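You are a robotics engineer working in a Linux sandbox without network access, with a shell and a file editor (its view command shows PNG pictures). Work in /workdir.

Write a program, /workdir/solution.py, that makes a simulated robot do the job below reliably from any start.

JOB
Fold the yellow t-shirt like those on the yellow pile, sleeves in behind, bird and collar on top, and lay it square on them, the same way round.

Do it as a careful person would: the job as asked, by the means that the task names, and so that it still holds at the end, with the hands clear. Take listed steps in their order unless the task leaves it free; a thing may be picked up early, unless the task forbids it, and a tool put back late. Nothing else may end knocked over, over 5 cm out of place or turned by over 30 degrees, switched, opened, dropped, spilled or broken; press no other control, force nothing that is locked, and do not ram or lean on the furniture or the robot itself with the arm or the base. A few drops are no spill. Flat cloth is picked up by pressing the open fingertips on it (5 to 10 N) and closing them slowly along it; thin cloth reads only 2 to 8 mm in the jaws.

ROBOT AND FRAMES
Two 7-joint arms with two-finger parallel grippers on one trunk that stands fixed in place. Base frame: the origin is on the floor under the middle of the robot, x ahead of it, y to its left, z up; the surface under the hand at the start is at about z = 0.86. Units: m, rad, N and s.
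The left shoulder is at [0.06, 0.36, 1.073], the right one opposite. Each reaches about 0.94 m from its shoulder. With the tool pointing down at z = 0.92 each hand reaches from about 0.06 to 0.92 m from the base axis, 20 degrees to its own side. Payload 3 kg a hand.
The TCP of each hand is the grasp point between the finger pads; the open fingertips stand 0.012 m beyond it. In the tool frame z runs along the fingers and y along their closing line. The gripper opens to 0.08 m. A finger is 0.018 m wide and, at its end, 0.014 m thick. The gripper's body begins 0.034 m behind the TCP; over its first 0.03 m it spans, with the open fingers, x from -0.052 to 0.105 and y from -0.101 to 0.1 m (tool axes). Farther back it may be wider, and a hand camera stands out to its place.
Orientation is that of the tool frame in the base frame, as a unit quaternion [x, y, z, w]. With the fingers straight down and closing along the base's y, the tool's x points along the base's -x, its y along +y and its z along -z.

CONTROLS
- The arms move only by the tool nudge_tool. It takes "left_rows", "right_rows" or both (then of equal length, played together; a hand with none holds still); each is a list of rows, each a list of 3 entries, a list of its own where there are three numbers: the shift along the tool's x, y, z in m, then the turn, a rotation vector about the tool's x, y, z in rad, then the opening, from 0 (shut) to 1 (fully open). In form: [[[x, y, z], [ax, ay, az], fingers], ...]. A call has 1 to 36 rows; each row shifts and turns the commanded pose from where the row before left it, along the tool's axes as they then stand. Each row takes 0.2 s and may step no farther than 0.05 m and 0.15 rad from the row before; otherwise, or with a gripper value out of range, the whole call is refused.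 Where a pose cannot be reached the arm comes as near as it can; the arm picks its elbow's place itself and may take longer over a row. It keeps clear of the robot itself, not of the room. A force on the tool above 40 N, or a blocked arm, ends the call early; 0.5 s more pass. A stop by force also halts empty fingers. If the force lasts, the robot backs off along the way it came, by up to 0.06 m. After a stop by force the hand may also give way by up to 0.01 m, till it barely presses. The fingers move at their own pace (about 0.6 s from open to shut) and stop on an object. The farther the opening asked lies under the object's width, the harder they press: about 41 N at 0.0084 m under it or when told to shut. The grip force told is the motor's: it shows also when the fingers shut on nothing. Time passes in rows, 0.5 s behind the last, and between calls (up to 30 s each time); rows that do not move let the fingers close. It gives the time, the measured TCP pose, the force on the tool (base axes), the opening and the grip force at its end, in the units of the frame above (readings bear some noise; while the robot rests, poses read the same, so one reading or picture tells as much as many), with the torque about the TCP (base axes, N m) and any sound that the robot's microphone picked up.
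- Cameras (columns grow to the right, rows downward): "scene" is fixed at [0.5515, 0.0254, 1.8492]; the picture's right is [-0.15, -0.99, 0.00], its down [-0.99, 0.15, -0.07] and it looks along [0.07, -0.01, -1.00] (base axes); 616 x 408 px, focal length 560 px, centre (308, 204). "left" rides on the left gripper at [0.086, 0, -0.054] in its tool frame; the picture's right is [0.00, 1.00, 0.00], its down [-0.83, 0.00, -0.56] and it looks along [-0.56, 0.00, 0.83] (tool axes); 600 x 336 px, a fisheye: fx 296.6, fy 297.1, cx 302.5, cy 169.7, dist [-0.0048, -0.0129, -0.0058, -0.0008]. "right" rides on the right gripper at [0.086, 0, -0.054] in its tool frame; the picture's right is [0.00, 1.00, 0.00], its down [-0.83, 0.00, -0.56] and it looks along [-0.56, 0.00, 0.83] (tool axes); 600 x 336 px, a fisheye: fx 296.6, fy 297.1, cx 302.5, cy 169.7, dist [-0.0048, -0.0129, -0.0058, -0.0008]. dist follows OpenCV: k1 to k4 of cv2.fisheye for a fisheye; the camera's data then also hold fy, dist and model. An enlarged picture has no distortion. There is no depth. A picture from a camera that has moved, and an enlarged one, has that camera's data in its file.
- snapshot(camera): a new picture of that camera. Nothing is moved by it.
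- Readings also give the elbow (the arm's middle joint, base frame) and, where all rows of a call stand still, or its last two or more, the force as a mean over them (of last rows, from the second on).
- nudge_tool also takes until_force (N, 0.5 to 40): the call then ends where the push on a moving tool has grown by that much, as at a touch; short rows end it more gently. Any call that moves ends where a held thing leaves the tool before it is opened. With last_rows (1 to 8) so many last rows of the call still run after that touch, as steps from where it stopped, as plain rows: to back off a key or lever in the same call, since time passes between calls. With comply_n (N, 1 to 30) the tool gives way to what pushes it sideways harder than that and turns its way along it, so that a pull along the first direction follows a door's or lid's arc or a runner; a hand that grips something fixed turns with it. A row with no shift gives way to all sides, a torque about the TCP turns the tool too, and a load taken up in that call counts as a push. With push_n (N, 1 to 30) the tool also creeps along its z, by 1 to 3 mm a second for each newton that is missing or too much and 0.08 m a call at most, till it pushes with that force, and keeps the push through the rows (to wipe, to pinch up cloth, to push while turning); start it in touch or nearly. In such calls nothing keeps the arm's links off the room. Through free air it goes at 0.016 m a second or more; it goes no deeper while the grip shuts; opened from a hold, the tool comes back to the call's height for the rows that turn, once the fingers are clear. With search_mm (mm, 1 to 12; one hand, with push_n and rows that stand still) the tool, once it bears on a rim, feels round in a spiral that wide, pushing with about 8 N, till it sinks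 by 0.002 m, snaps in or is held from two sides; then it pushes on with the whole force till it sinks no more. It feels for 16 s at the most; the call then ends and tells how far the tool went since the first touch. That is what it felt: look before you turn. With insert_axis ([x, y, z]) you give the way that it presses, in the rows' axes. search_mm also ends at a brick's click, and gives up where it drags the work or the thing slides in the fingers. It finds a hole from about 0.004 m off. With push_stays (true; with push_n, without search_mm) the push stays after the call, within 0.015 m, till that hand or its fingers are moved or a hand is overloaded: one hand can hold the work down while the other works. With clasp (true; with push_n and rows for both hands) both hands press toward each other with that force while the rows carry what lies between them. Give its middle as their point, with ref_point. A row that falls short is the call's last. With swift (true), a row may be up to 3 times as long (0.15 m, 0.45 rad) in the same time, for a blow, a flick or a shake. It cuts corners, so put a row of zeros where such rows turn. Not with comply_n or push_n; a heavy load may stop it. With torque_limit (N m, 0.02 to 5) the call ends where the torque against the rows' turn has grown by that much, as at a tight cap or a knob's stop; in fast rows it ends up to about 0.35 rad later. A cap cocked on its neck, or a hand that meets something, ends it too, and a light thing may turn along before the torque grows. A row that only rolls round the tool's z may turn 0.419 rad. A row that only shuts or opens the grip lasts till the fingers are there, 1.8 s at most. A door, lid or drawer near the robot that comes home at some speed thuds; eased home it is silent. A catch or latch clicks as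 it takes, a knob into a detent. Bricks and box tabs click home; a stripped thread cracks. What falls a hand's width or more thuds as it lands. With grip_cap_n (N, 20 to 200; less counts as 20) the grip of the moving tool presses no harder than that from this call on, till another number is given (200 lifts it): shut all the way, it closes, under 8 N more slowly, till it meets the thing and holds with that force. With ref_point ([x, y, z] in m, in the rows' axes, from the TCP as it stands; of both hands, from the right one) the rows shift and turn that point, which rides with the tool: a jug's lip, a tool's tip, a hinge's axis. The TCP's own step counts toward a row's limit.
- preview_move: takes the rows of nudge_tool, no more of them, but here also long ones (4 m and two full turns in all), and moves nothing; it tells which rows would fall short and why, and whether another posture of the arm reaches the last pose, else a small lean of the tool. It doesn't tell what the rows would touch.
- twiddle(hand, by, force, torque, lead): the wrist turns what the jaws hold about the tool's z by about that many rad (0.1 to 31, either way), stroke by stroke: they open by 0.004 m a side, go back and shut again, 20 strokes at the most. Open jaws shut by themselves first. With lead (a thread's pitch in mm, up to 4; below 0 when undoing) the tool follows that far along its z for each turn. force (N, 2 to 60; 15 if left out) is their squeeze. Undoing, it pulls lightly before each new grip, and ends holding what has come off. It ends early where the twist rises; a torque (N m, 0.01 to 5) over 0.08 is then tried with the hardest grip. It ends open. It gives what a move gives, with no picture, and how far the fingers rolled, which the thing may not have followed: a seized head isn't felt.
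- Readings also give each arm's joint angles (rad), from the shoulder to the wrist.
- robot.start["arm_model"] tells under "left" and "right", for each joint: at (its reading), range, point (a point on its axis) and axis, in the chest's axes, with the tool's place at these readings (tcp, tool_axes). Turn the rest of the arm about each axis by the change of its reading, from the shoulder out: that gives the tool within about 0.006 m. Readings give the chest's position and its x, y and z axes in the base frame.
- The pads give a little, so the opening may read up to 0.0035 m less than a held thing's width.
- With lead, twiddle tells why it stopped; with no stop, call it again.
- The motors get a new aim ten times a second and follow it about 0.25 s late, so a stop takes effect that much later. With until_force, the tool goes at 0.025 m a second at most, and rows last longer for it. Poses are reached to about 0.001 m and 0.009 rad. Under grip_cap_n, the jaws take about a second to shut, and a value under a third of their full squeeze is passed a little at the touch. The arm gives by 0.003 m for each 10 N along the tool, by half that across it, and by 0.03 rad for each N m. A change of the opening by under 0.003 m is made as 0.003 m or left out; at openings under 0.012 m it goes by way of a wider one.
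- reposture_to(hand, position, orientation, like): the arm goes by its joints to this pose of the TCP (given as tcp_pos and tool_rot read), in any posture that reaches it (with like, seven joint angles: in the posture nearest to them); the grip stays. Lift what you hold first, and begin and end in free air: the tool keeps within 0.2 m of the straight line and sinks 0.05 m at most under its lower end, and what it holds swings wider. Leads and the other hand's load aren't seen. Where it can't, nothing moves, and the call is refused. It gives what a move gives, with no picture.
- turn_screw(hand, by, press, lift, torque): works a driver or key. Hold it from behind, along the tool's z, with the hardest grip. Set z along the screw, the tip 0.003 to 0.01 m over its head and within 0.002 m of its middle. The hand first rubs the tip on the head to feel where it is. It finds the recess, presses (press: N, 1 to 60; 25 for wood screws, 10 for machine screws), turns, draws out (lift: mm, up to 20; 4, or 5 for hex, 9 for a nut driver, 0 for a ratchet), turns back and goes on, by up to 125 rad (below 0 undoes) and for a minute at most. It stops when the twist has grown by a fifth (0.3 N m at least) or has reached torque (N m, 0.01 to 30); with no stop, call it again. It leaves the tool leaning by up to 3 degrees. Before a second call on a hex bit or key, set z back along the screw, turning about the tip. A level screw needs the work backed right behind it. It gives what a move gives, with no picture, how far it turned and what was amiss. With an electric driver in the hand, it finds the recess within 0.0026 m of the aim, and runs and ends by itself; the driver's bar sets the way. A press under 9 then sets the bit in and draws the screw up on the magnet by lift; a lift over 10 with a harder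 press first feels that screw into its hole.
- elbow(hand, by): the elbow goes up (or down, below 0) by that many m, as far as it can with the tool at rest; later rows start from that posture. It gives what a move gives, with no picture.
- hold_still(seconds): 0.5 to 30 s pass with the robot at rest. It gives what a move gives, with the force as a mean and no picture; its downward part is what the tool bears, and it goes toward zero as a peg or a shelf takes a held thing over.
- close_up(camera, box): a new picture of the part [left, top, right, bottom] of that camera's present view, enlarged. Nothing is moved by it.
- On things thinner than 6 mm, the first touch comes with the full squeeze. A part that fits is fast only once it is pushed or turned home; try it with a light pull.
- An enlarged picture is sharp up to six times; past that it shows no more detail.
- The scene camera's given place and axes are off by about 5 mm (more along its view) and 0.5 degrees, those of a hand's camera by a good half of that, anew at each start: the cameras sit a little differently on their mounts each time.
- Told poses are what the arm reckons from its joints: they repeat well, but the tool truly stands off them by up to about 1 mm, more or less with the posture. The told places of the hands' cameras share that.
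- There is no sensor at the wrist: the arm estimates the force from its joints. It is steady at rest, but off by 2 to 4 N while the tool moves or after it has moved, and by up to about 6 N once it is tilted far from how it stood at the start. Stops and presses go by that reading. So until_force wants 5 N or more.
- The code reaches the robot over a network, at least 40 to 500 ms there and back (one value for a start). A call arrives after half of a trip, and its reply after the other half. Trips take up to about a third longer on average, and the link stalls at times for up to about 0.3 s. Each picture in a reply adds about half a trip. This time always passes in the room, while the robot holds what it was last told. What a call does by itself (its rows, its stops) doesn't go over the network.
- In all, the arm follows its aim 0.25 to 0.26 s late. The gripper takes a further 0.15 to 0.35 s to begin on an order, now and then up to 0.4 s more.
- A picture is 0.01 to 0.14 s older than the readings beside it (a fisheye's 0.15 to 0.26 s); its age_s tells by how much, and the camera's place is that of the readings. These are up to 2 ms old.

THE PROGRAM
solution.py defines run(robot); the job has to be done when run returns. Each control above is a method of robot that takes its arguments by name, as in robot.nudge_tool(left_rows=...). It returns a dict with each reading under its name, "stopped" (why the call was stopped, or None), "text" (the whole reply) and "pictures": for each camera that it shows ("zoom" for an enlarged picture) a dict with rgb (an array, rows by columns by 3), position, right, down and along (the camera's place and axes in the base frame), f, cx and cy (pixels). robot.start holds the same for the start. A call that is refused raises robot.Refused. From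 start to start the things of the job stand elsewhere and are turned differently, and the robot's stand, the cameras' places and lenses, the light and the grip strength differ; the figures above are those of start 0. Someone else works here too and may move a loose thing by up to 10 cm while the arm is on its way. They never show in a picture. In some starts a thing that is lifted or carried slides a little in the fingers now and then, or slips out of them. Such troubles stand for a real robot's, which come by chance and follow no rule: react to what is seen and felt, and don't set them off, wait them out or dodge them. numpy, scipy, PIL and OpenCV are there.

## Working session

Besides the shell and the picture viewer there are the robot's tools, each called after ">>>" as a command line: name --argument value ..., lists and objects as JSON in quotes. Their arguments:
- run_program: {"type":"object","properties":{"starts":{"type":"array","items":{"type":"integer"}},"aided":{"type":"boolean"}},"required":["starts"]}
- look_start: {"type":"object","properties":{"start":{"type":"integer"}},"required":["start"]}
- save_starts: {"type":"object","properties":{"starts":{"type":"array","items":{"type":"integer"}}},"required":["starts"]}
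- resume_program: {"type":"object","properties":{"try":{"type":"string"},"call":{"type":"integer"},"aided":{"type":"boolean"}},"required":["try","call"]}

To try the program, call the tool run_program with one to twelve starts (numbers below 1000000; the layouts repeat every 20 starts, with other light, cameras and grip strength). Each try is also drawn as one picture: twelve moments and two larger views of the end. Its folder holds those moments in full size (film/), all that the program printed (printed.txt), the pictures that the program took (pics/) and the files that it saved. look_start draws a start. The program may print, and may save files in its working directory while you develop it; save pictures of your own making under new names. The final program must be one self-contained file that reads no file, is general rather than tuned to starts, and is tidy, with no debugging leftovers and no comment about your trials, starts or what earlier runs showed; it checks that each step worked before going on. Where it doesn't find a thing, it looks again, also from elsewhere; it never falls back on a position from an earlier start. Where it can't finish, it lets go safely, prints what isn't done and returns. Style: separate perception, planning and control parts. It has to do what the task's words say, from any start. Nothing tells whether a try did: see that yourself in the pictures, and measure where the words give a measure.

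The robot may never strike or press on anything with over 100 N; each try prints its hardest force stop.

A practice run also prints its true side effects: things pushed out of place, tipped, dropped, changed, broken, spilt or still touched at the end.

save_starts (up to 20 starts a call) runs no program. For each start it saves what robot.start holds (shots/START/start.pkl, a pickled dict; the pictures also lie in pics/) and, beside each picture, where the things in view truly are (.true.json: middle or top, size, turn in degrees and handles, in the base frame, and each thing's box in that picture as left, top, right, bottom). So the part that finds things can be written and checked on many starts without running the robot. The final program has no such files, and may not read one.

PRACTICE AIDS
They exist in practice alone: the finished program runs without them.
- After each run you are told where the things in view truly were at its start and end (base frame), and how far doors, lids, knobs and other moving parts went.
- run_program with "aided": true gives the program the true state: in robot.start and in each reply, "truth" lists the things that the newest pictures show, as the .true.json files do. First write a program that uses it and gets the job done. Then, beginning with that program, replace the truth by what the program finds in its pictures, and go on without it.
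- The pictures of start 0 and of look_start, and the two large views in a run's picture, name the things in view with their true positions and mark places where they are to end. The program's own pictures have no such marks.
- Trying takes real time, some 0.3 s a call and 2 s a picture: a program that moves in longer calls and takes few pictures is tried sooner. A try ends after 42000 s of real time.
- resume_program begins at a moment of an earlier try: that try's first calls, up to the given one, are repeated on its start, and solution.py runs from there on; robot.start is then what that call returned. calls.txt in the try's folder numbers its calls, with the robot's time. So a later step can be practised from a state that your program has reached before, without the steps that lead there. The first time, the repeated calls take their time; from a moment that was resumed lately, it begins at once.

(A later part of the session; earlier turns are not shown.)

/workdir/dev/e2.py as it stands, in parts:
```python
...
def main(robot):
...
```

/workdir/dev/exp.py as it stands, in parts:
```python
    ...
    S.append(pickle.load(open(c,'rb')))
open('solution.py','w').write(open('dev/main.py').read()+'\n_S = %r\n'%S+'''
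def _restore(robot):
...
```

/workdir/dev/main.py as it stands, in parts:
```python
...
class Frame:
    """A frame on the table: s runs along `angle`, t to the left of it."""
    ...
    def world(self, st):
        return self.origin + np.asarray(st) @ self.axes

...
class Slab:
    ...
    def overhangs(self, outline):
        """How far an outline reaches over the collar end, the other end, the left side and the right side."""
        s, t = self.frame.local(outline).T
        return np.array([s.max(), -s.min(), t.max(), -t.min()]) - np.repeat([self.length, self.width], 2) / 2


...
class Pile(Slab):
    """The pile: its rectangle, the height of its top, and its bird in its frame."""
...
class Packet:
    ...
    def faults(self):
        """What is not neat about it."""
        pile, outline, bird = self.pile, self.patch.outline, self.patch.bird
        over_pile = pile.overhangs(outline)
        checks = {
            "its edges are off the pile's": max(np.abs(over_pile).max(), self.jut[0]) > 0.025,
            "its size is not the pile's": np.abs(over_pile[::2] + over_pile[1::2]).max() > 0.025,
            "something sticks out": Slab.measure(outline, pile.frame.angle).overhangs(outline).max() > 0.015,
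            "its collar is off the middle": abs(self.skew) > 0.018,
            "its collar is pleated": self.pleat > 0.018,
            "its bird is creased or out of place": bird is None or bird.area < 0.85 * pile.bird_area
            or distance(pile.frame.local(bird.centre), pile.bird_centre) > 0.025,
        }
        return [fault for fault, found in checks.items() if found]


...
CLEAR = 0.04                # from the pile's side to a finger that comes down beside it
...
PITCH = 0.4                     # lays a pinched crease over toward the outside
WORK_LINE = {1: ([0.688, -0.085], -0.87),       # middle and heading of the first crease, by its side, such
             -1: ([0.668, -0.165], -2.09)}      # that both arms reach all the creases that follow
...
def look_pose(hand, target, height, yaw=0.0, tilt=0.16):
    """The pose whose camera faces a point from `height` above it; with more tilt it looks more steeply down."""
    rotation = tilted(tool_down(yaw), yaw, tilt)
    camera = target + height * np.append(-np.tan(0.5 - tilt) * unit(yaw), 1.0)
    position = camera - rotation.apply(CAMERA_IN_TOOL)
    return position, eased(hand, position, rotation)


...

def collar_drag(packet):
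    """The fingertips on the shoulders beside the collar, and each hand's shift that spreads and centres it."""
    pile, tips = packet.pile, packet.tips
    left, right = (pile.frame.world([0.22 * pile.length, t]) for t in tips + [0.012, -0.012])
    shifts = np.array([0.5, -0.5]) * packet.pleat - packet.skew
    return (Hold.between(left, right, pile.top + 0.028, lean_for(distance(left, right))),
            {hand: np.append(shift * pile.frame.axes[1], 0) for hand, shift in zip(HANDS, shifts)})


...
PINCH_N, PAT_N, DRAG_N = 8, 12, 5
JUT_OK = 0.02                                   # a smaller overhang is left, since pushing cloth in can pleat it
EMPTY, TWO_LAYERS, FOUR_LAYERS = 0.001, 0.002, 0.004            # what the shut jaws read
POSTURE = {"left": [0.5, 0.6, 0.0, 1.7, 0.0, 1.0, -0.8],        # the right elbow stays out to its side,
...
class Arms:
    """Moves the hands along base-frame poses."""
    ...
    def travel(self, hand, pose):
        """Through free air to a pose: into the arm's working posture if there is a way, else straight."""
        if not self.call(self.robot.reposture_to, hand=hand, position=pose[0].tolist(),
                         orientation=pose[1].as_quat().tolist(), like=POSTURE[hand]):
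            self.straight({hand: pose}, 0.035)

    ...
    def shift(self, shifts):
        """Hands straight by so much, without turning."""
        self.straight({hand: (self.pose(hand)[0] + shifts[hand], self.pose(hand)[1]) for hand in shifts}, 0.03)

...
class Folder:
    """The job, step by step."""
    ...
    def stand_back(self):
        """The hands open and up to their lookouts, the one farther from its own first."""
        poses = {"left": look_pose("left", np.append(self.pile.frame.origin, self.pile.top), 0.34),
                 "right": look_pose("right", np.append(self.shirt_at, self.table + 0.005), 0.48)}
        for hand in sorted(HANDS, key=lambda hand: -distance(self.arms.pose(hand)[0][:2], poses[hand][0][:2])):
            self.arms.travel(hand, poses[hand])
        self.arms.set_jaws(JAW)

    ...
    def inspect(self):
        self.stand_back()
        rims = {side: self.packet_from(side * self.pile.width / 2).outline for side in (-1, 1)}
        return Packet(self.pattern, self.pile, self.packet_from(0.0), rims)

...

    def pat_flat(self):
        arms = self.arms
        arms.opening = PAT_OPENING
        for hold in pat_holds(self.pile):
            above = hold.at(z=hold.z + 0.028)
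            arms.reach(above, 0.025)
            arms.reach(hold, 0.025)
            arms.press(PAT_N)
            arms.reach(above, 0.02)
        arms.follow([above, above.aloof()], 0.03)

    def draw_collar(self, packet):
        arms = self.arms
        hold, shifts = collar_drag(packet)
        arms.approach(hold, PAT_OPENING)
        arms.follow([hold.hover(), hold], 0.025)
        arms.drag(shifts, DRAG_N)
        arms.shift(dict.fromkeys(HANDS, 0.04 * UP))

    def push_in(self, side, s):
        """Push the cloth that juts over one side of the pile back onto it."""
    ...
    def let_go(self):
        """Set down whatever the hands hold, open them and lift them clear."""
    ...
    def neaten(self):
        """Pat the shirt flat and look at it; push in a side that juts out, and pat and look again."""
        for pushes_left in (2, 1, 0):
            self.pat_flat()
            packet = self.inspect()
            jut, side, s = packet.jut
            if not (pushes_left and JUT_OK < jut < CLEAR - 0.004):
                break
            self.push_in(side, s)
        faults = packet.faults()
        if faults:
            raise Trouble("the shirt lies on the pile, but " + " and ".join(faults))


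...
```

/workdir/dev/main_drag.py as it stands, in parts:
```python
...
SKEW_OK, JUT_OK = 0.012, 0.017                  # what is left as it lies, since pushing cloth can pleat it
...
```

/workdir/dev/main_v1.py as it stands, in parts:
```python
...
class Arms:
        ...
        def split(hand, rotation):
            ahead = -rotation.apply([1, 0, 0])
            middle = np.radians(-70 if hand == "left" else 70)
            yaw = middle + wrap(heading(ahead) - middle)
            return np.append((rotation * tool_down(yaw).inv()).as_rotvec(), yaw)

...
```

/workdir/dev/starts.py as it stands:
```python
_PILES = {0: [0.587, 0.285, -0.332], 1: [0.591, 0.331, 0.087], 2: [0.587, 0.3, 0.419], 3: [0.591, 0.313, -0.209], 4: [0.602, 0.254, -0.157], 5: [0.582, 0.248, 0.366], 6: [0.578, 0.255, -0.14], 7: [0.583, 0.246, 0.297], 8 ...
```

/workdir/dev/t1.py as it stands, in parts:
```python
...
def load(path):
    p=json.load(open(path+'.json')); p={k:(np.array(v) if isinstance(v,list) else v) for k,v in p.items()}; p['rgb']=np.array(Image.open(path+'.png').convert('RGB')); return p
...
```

>>> resume_program --try "040_start358" --call 134

```text
start 358: the program crashed; ended at 278 s after 30 calls; force stops 0; side effects: ts tee is still touched; picture: runs/041_start358/film.png
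truly, at the start (base frame, m): yellow t-shirt middle [0.635, -0.179, 0.862], its own corners (two of the hem, then the upper outer ends) [[0.804, -0.33, 0.862], [0.829, -0.062, 0.865], [0.567, 0.037, 0.863], [0.528, -0.38, 0.863]], the middle of its top edge [0.475, -0.165, 0.862], 100% lying open; folded yellow t-shirt middle [0.577, 0.3, 0.898], turned -76.0 degrees; folded yellow t-shirt middle [0.585, 0.312, 0.878], turned -78.0 degrees; shirt pile board middle [0.586, 0.308, 0.881], turned -77.0 degrees
truly, at the end (base frame, m): yellow t-shirt middle [0.569, 0.31, 0.917], its own corners (two of the hem, then the upper outer ends) [[0.627, 0.39, 0.916], [0.654, 0.288, 0.915], [0.6, 0.319, 0.913], [0.629, 0.313, 0.914]], the middle of its top edge [0.652, 0.321, 0.91], 30% lying open; folded yellow t-shirt middle [0.577, 0.3, 0.898], turned -76.0 degrees; folded yellow t-shirt middle [0.585, 0.312, 0.878], turned -78.0 degrees; shirt pile board middle [0.586, 0.308, 0.881], turned -77.0 degrees; blunt pencil middle [0.851, 0.35, 0.864], turned -84.0 degrees; separated paint bottle middle [0.88, 0.25, 0.908], turned 90.0 degrees; separated paint bottle middle [0.88, 0.18, 0.908], turned 90.0 degrees; blunt pencil middle [0.851, 0.39, 0.864], turned -87.0 degrees; blunt pencil middle [0.851, 0.43, 0.864], turned -90.0 degrees; airbrush colour cup middle [0.88, 0.07, 0.876], turned 90.0 degrees
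truly, parts that move: ultrasonic run key slides from 0 (shut) to 4 (open) mm: -0 at the start, -0 to -0 on the way, -0 at the end; paint shaker cup turns from 0 (shut) to 360 (open) degrees: -0 at the start, -0 to -0 on the way, -0 at the end; shavings drawer slides from 0 (shut) to 78 (open) mm: 0 at the start, 0 to 0 on the way, 0 at the end
040_start358
tips [ 22. -38.] skew -8 pleat 34 jut [7. 1. 9.] ['its collar is pleated']
tips [ 42. -41.] skew 0 pleat 10 jut [23.  1. 58.] []
Traceback (most recent call last):
  File "solution.py", line 1098, in run
    p = f.inspect(); f.draw_collar(p); f.inspect(); f.pat_flat(); f.inspect()
                                                    ~~~~~~~~~~^^
  File "solution.py", line 955, in pat_flat
    arms.press(PAT_N)
    ~~~~~~~~~~^^^^^^^
  File "solution.py", line 765, in press
    self.set_jaws(self.opening, 9, push_n=force)
    ~~~~~~~~~~~~~^^^^^^^^^^^^^^^^^^^^^^^^^^^^^^^
  File "solution.py", line 759, in set_jaws
    if not any(self.call(self.robot.nudge_tool, left_rows=rows, right_rows=rows, **options) for _ in range(4)):
           ~~~^^^^^^^^^^^^^^^^^^^^^^^^^^^^^^^^^^^^^^^^^^^^^^^^^^^^^^^^^^^^^^^^^^^^^^^^^^^^^^^^^^^^^^^^^^^^^^^^
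  File "solution.py", line 759, in <genexpr>
    if not any(self.call(self.robot.nudge_tool, left_rows=rows, right_rows=rows, **options) for _ in range(4)):
               ~~~~~~~~~^^^^^^^^^^^^^^^^^^^^^^^^^^^^^^^^^^^^^^^^^^^^^^^^^^^^^^^^^^^^^^^^^^^
  File "solution.py", line 678, in call
    raise Trouble(stop)
<run_path>.Trouble: stopped in row 4 (right hand): the arm was blocked; the commanded pose is now the measured one
```

>>> resume_program --try "040_start342" --call 135

```text
start 342: the program crashed; ended at 298 s after 29 calls; force stops 0; side effects: ts tee is still touched; picture: runs/042_start342/film.png
truly, at the start (base frame, m): yellow t-shirt middle [0.642, -0.18, 0.862], its own corners (two of the hem, then the upper outer ends) [[0.462, -0.042, 0.862], [0.458, -0.312, 0.865], [0.727, -0.391, 0.863], [0.733, 0.028, 0.863]], the middle of its top edge [0.803, -0.183, 0.862], 100% lying open; folded yellow t-shirt middle [0.588, 0.3, 0.898], turned -66.0 degrees; folded yellow t-shirt middle [0.593, 0.312, 0.878], turned -69.0 degrees; shirt pile board middle [0.595, 0.308, 0.881], turned -67.0 degrees; blunt pencil middle [0.851, 0.35, 0.864], turned -84.0 degrees; blunt pencil middle [0.851, 0.39, 0.864], turned -87.0 degrees; blunt pencil middle [0.851, 0.43, 0.864], turned -90.0 degrees; separated paint bottle middle [0.88, 0.25, 0.908], turned 90.0 degrees; airbrush colour cup middle [0.88, 0.01, 0.876], turned 90.0 degrees; separated paint bottle middle [0.88, 0.18, 0.908], turned 90.0 degrees
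truly, at the end (base frame, m): yellow t-shirt middle [0.578, 0.303, 0.92], its own corners (two of the hem, then the upper outer ends) [[0.635, 0.363, 0.916], [0.659, 0.321, 0.917], [0.59, 0.343, 0.921], [0.627, 0.321, 0.916]], the middle of its top edge [0.659, 0.331, 0.917], 27% lying open; folded yellow t-shirt middle [0.588, 0.3, 0.898], turned -66.0 degrees; folded yellow t-shirt middle [0.593, 0.312, 0.878], turned -69.0 degrees; shirt pile board middle [0.595, 0.308, 0.881], turned -67.0 degrees; separated paint bottle middle [0.88, 0.25, 0.908], turned 90.0 degrees; separated paint bottle middle [0.88, 0.18, 0.908], turned 90.0 degrees; blunt pencil middle [0.851, 0.35, 0.864], turned -84.0 degrees; blunt pencil middle [0.851, 0.39, 0.864], turned -87.0 degrees; airbrush colour cup middle [0.88, 0.07, 0.876], turned 90.0 degrees; blunt pencil middle [0.851, 0.43, 0.864], turned -90.0 degrees; airbrush colour cup middle [0.88, 0.01, 0.876], turned 90.0 degrees; paint shaker switch middle [0.988, 0.174, 0.886], turned to -0.0 degrees (shut 0.0, open 36.0)
truly, parts that move: paint shaker switch turns from 0 (shut) to 36 (open) degrees: -0 at the start, -0 to -0 on the way, -0 at the end; ultrasonic run key slides from 0 (shut) to 4 (open) mm: -0 at the start, -0 to -0 on the way, -0 at the end; paint shaker cup turns from 0 (shut) to 360 (open) degrees: -0 at the start, -0 to -0 on the way, -0 at the end; shavings drawer slides from 0 (shut) to 78 (open) mm: 0 at the start, 0 to 0 on the way, 0 at the end
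040_start342
tips [ 26. -63.] skew -19 pleat 4 jut [ 9. -1. 55.] ['its collar is off the middle']
tips [ 41. -48.] skew -3 pleat 3 jut [10.  1. 56.] []
Traceback (most recent call last):
  File "solution.py", line 1098, in run
    p = f.inspect(); f.draw_collar(p); f.inspect(); f.pat_flat(); f.inspect()
                                                    ~~~~~~~~~~^^
  File "solution.py", line 955, in pat_flat
    arms.press(PAT_N)
    ~~~~~~~~~~^^^^^^^
  File "solution.py", line 765, in press
    self.set_jaws(self.opening, 9, push_n=force)
    ~~~~~~~~~~~~~^^^^^^^^^^^^^^^^^^^^^^^^^^^^^^^
  File "solution.py", line 759, in set_jaws
    if not any(self.call(self.robot.nudge_tool, left_rows=rows, right_rows=rows, **options) for _ in range(4)):
           ~~~^^^^^^^^^^^^^^^^^^^^^^^^^^^^^^^^^^^^^^^^^^^^^^^^^^^^^^^^^^^^^^^^^^^^^^^^^^^^^^^^^^^^^^^^^^^^^^^^
  File "solution.py", line 759, in <genexpr>
    if not any(self.call(self.robot.nudge_tool, left_rows=rows, right_rows=rows, **options) for _ in range(4)):
               ~~~~~~~~~^^^^^^^^^^^^^^^^^^^^^^^^^^^^^^^^^^^^^^^^^^^^^^^^^^^^^^^^^^^^^^^^^^^
  File "solution.py", line 678, in call
    raise Trouble(stop)
<run_path>.Trouble: stopped in row 8 (left hand): the arm was blocked (forearm on the other arm); the commanded pose is now the measured one
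```

```bash
cd /workdir; python - <<'E'
import cv2,numpy as np
a=[cv2.imread(f'runs/{r}/sheet.png') for r in ('041_start358','042_start342')]
cv2.imwrite('/tmp/a.png',cv2.resize(np.hstack(a),None,fx=1.4,fy=1.4,interpolation=cv2.INTER_CUBIC))
E
tail -12 runs/042_start342/calls.txt
```

```text
153 276.7 s reposture_to
154 279.5 s reposture_to
155 280.8 s nudge_tool
156 283.0 s reposture_to
157 283.2 s snapshot
158 285.3 s reposture_to
159 285.5 s snapshot
160 287.9 s reposture_to
161 288.0 s snapshot
162 293.9 s nudge_tool
163 295.8 s nudge_tool
164 297.9 s nudge_tool
```

View /tmp/a.png

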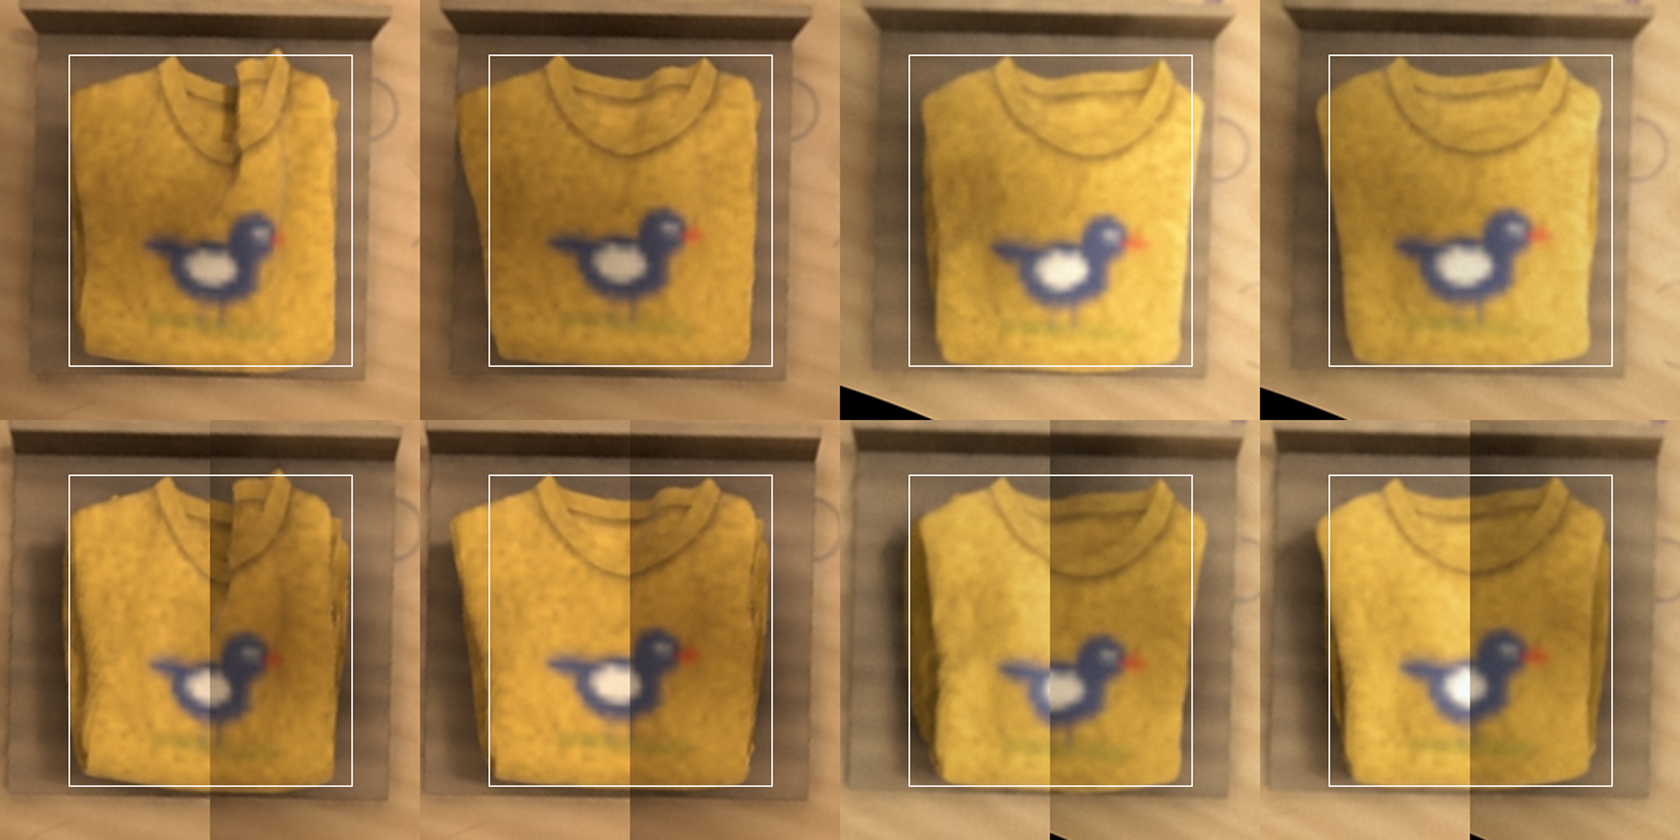

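```bash
cd /workdir; python - <<'E'
s=open('dev/main.py').read()
def rep(a,b):
    global s
    assert s.count(a)==1,a
    s=s.replace(a,b)
rep('''"its collar is pleated": self.pleat > 0.018,''','''"its collar is pleated": self.pleat > 0.022,''')
rep('''    pile, tips = packet.pile, packet.tips
    left, right = (pile.frame.world([0.22 * pile.length, t]) for t in tips + [0.012, -0.012])
    shifts = np.array([0.5, -0.5]) * packet.pleat - packet.skew
''','''    pile = packet.pile
    left, right = (pile.frame.world([0.22 * pile.length, t]) for t in packet.tips + [0.012, -0.012])
    over_left, over_right = pile.overhangs(packet.patch.outline)[2:]
    centring = -(2 * packet.skew + (over_left - over_right) / 2) / 3
    shifts = centring + np.array([0.5, -0.5]) * max(packet.pleat - 0.004, 0.0)
''')
rep('''def collar_drag(packet):''','''def collar_awry(packet):
    """Whether the collar is pleated or off the middle, by an amount that a drag can put right."""
    pleat, skew = packet.pleat, abs(packet.skew)
    return -0.008 < pleat < 0.055 and skew < 0.04 and (pleat > PLEAT_OK or skew > SKEW_OK)


def collar_drag(packet):''')
rep('''JUT_OK = 0.02                                   # a smaller overhang is left, since pushing cloth in can pleat it
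''','')
rep('''WORK_LINE = {1:''','''JUT_OK, PLEAT_OK, SKEW_OK = 0.02, 0.02, 0.014   # smaller flaws are left, since mending one can make another
WORK_LINE = {1:''')
rep('''        """Pat the shirt flat and look at it; push in a side that juts out, and pat and look again."""
        for pushes_left in (2, 1, 0):
            self.pat_flat()
            packet = self.inspect()
            jut, side, s = packet.jut
            if not (pushes_left and JUT_OK < jut < CLEAR - 0.004):
                break
            self.push_in(side, s)
''','''        """Pat the shirt flat and look at it; mend its collar or a side that juts out, and pat and look again."""
        for chances in (3, 2, 1, 0):
            self.pat_flat()
            packet = self.inspect()
            jut, side, s = packet.jut
            if chances and collar_awry(packet):
                self.draw_collar(packet)
            elif chances and JUT_OK < jut < CLEAR - 0.004:
                self.push_in(side, s)
            else:
                break
''')
rep('''    def draw_collar(self, packet):
''','''    def draw_collar(self, packet):
        """Smooth out the collar and bring it to the middle."""
''')
rep('''    def pat_flat(self):
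''','''    def pat_flat(self):
        """Press the folded shirt flat, with hands that are already over it."""
''')
open('dev/main.py','w').write(s)
E
cat > dev/e_drag.py <<'E'
def run(robot):
    f = _restore(robot)
    pat = f.pat_flat; n = []
    f.pat_flat = lambda: pat() if n else n.append(1)
    try: f.neaten(); print('neat')
    except Trouble as e: print(e); f.let_go()
E
python dev/exp.py dev/e_drag.py 040_start358 040_start342 && python -c "import solution"; awk 'length>120' dev/main.py
```

```text
(no output)
```

>>> resume_program --try "040_start342" --call 135

```text
start 342: the program ran to its end; ended at 308 s after 39 calls; force stops 0; side effects: none; picture: runs/043_start342/film.png
truly, at the start (base frame, m): yellow t-shirt middle [0.642, -0.18, 0.862], its own corners (two of the hem, then the upper outer ends) [[0.462, -0.042, 0.862], [0.458, -0.312, 0.865], [0.727, -0.391, 0.863], [0.733, 0.028, 0.863]], the middle of its top edge [0.803, -0.183, 0.862], 100% lying open; folded yellow t-shirt middle [0.588, 0.3, 0.898], turned -66.0 degrees; folded yellow t-shirt middle [0.593, 0.312, 0.878], turned -69.0 degrees; shirt pile board middle [0.595, 0.308, 0.881], turned -67.0 degrees; blunt pencil middle [0.851, 0.35, 0.864], turned -84.0 degrees; blunt pencil middle [0.851, 0.39, 0.864], turned -87.0 degrees; blunt pencil middle [0.851, 0.43, 0.864], turned -90.0 degrees; separated paint bottle middle [0.88, 0.25, 0.908], turned 90.0 degrees; airbrush colour cup middle [0.88, 0.01, 0.876], turned 90.0 degrees; separated paint bottle middle [0.88, 0.18, 0.908], turned 90.0 degrees
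truly, at the end (base frame, m): yellow t-shirt middle [0.579, 0.3, 0.92], its own corners (two of the hem, then the upper outer ends) [[0.637, 0.358, 0.916], [0.661, 0.316, 0.918], [0.591, 0.339, 0.921], [0.627, 0.32, 0.92]], the middle of its top edge [0.662, 0.324, 0.917], 28% lying open; folded yellow t-shirt middle [0.588, 0.3, 0.898], turned -66.0 degrees; folded yellow t-shirt middle [0.593, 0.312, 0.878], turned -69.0 degrees; shirt pile board middle [0.595, 0.308, 0.881], turned -67.0 degrees; separated paint bottle middle [0.88, 0.25, 0.908], turned 90.0 degrees; blunt pencil middle [0.851, 0.35, 0.864], turned -84.0 degrees; blunt pencil middle [0.851, 0.39, 0.864], turned -87.0 degrees; separated paint bottle middle [0.88, 0.18, 0.908], turned 90.0 degrees; blunt pencil middle [0.851, 0.43, 0.864], turned -90.0 degrees; airbrush colour cup middle [0.88, 0.07, 0.876], turned 90.0 degrees
truly, parts that move: paint shaker switch turns from 0 (shut) to 36 (open) degrees: -0 at the start, -0 to -0 on the way, -0 at the end; paint shaker cup turns from 0 (shut) to 360 (open) degrees: -0 at the start, -0 to -0 on the way, -0 at the end; ultrasonic run key slides from 0 (shut) to 4 (open) mm: -0 at the start, -0 to -0 on the way, -0 at the end; shavings drawer slides from 0 (shut) to 78 (open) mm: 0 at the start, 0 to 0 on the way, 0 at the end
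040_start342
tips [ 26. -63.] skew -19 pleat 4 jut [ 9. -1. 59.] ['its collar is off the middle']
tips [ 36. -53.] skew -8 pleat 3 jut [ 6.  1. 18.] []
neat
```

>>> resume_program --try "040_start358" --call 134

```text
start 358: the program ran to its end; ended at 290 s after 39 calls; force stops 0; side effects: none; picture: runs/044_start358/film.png
truly, at the start (base frame, m): yellow t-shirt middle [0.635, -0.179, 0.862], its own corners (two of the hem, then the upper outer ends) [[0.804, -0.33, 0.862], [0.829, -0.062, 0.865], [0.567, 0.037, 0.863], [0.528, -0.38, 0.863]], the middle of its top edge [0.475, -0.165, 0.862], 100% lying open; folded yellow t-shirt middle [0.577, 0.3, 0.898], turned -76.0 degrees; folded yellow t-shirt middle [0.585, 0.312, 0.878], turned -78.0 degrees; shirt pile board middle [0.586, 0.308, 0.881], turned -77.0 degrees
truly, at the end (base frame, m): yellow t-shirt middle [0.569, 0.305, 0.918], its own corners (two of the hem, then the upper outer ends) [[0.63, 0.38, 0.916], [0.654, 0.283, 0.917], [0.6, 0.314, 0.913], [0.629, 0.303, 0.914]], the middle of its top edge [0.654, 0.311, 0.91], 30% lying open; folded yellow t-shirt middle [0.577, 0.3, 0.898], turned -76.0 degrees; folded yellow t-shirt middle [0.585, 0.312, 0.878], turned -78.0 degrees; shirt pile board middle [0.586, 0.308, 0.881], turned -77.0 degrees; separated paint bottle middle [0.88, 0.25, 0.908], turned 90.0 degrees; blunt pencil middle [0.851, 0.35, 0.864], turned -84.0 degrees; blunt pencil middle [0.851, 0.39, 0.864], turned -87.0 degrees; separated paint bottle middle [0.88, 0.18, 0.908], turned 90.0 degrees; blunt pencil middle [0.851, 0.43, 0.864], turned -90.0 degrees; airbrush colour cup middle [0.88, 0.07, 0.876], turned 90.0 degrees
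truly, parts that move: ultrasonic run key slides from 0 (shut) to 4 (open) mm: -0 at the start, -0 to -0 on the way, -0 at the end; paint shaker cup turns from 0 (shut) to 360 (open) degrees: -0 at the start, -0 to -0 on the way, -0 at the end
040_start358
tips [ 22. -37.] skew -7 pleat 35 jut [5. 1. 5.] ['its collar is pleated']
tips [ 34. -41.] skew -3 pleat 18 jut [15.  1. 19.] []
neat
```

```bash
cd /workdir; python - <<'E'
import cv2,numpy as np
a=[cv2.imread(f'runs/{r}/sheet.png') for r in ('044_start358','043_start342')]
cv2.imwrite('/tmp/a.png',cv2.resize(np.hstack(a),None,fx=1.4,fy=1.4,interpolation=cv2.INTER_CUBIC))
E
cat dev/starts.py | cut -c1-200 | head -30
```

```text
_PILES = {0: [0.587, 0.285, -0.332], 1: [0.591, 0.331, 0.087], 2: [0.587, 0.3, 0.419], 3: [0.591, 0.313, -0.209], 4: [0.602, 0.254, -0.157], 5: [0.582, 0.248, 0.366], 6: [0.578, 0.255, -0.14], 7: [0.5
```

View /tmp/a.png

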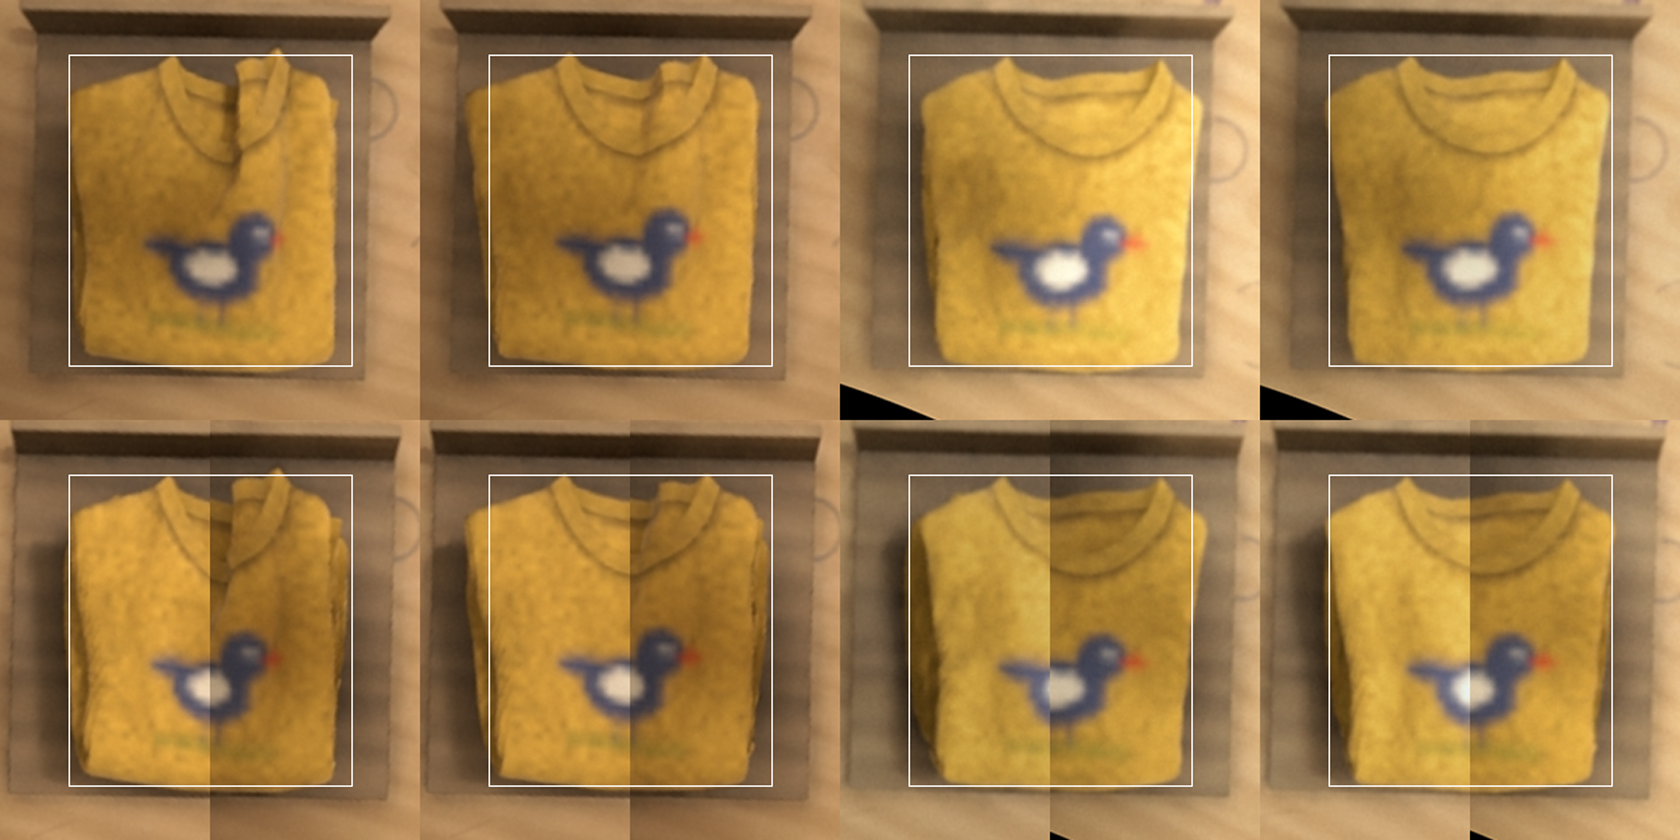

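```bash
cd /workdir; python - <<'E'
s=open('dev/main.py').read()
def rep(a,b):
    global s
    assert s.count(a)==1,a
    s=s.replace(a,b)
rep('''    shifts = centring + np.array([0.5, -0.5]) * max(packet.pleat - 0.004, 0.0)
''','''    shifts = centring + np.array([0.7, -0.7]) * max(packet.pleat - 0.006, 0.0)      # the cloth springs back a little
''')
rep("JUT_OK, PLEAT_OK, SKEW_OK = 0.02, 0.02, 0.014   #","JUT_OK, PLEAT_OK, SKEW_OK = 0.02, 0.017, 0.014  #")
open('dev/main.py','w').write(s)
exec(open('dev/starts.py').read())
for k,v in _PILES.items(): print(k,v)
import json
print([t for t in json.load(open('shots/0/pics/000_scene.true.json'))['things'] if t['name'].startswith('folded')][:1])
E
awk 'length>120' dev/main.py; python dev/exp.py dev/e_drag.py 040_start358 040_start342 && python -c "import solution"
```

```text
0 [0.587, 0.285, -0.332]
1 [0.591, 0.331, 0.087]
2 [0.587, 0.3, 0.419]
3 [0.591, 0.313, -0.209]
4 [0.602, 0.254, -0.157]
5 [0.582, 0.248, 0.366]
6 [0.578, 0.255, -0.14]
7 [0.583, 0.246, 0.297]
8 [0.598, 0.319, 0.174]
9 [0.563, 0.301, 0.017]
10 [0.552, 0.231, 0.017]
11 [0.546, 0.288, 0.174]
12 [0.582, 0.321, 0.14]
13 [0.607, 0.281, 0.07]
14 [0.582, 0.302, -0.157]
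15 [0.59, 0.273, 0.227]
16 [0.592, 0.249, 0.297]
17 [0.597, 0.293, 0.14]
18 [0.577, 0.3, 0.244]
19 [0.581, 0.275, 0.052]
[{'name': 'folded yellow t-shirt', 'centre': [0.587, 0.285, 0.898], 'size': [0.163, 0.178, 0.02], 'yaw': -109.0, 'tilt': 0, 'foot_top_z': [0.888, 0.908], 'box': [104, 188, 204, 296]}]
```

>>> resume_program --try "040_start358" --call 134

```text
start 358: the program ran to its end; ended at 290 s after 39 calls; force stops 0; side effects: none; picture: runs/045_start358/film.png
truly, at the start (base frame, m): yellow t-shirt middle [0.635, -0.179, 0.862], its own corners (two of the hem, then the upper outer ends) [[0.804, -0.33, 0.862], [0.829, -0.062, 0.865], [0.567, 0.037, 0.863], [0.528, -0.38, 0.863]], the middle of its top edge [0.475, -0.165, 0.862], 100% lying open; folded yellow t-shirt middle [0.577, 0.3, 0.898], turned -76.0 degrees; folded yellow t-shirt middle [0.585, 0.312, 0.878], turned -78.0 degrees; shirt pile board middle [0.586, 0.308, 0.881], turned -77.0 degrees
truly, at the end (base frame, m): yellow t-shirt middle [0.568, 0.307, 0.918], its own corners (two of the hem, then the upper outer ends) [[0.628, 0.386, 0.917], [0.654, 0.285, 0.917], [0.599, 0.317, 0.913], [0.629, 0.308, 0.914]], the middle of its top edge [0.654, 0.315, 0.91], 30% lying open; folded yellow t-shirt middle [0.577, 0.3, 0.898], turned -76.0 degrees; folded yellow t-shirt middle [0.585, 0.312, 0.878], turned -78.0 degrees; shirt pile board middle [0.586, 0.308, 0.881], turned -77.0 degrees; separated paint bottle middle [0.88, 0.25, 0.908], turned 90.0 degrees; blunt pencil middle [0.851, 0.35, 0.864], turned -84.0 degrees; blunt pencil middle [0.851, 0.39, 0.864], turned -87.0 degrees; separated paint bottle middle [0.88, 0.18, 0.908], turned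 90.0 degrees; blunt pencil middle [0.851, 0.43, 0.864], turned -90.0 degrees; airbrush colour cup middle [0.88, 0.07, 0.876], turned 90.0 degrees
truly, parts that move: ultrasonic run key slides from 0 (shut) to 4 (open) mm: -0 at the start, -0 to -0 on the way, -0 at the end; paint shaker cup turns from 0 (shut) to 360 (open) degrees: -0 at the start, -0 to -0 on the way, -0 at the end
040_start358
tips [ 22. -38.] skew -8 pleat 33 jut [6. 1. 7.] ['its collar is pleated']
tips [ 38. -41.] skew -1 pleat 15 jut [19.  1. 53.] []
neat
```

View /workdir/runs/045_start358/sheet.png

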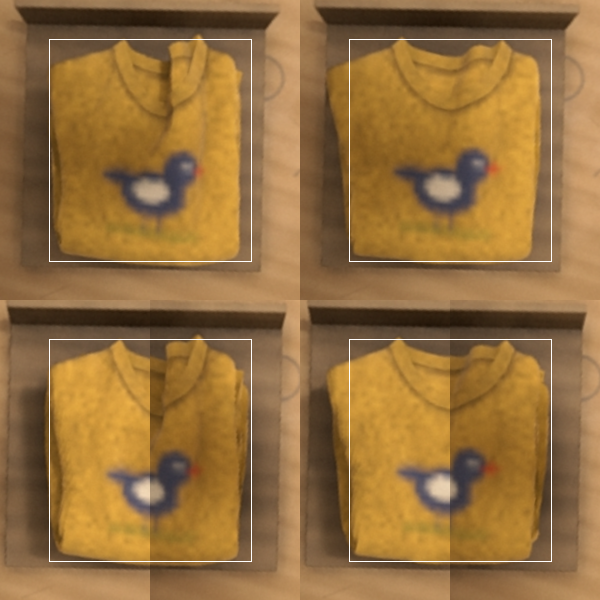

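```bash
cd /workdir; cat > dev/e_dry.py <<'E'

def run(robot):
    from types import SimpleNamespace as N
    f = Folder(robot); A = np.array
    t = max([t for t in robot.start['truth'] if t['name'].startswith('folded')], key=lambda t: t['centre'][2])
    f.pile = Pile(Frame(A(t['centre'][:2]), np.radians(t['yaw'] + 90)), 0.172, 0.158, 0.906, None, None, 0)
    f.shirt_at = A([0.62, -0.12]); arms = f.arms
    Arms.press = lambda s, force: None
    Arms.drag = lambda s, shifts, force: s.shift(shifts)
    old = Arms.call
    def call(s, control, **k):
        ok = old(s, control, **k)
        if not ok: print('  not ok', k.get('hand'))
        for ln in s.reading['text'].split('\n'):
            if 'touch' in ln or 'short' in ln or 'other arm' in ln: print('  ', ln[:160])
        return ok
    Arms.call = call
    try:
        for tips in (A([0.042, -0.010]), A([0.022, -0.066])):
            f.stand_back()
            arms.travel("left", look_pose("left", np.append(f.pile.frame.origin, 0.926), 0.28, tilt=0.42))
            f.draw_collar(N(pile=f.pile, tips=tips, skew=tips.mean(), pleat=0.093 - np.ptp(tips), patch=N(outline=f.pile.corners)))
            f.pat_flat(); print('ok', tips)
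        f.stand_back()
    except Trouble as e: print('FAIL', e); f.let_go()
E
cat dev/main.py dev/e_dry.py > solution.py; python -c "import solution"
```

```text
(no output)
```

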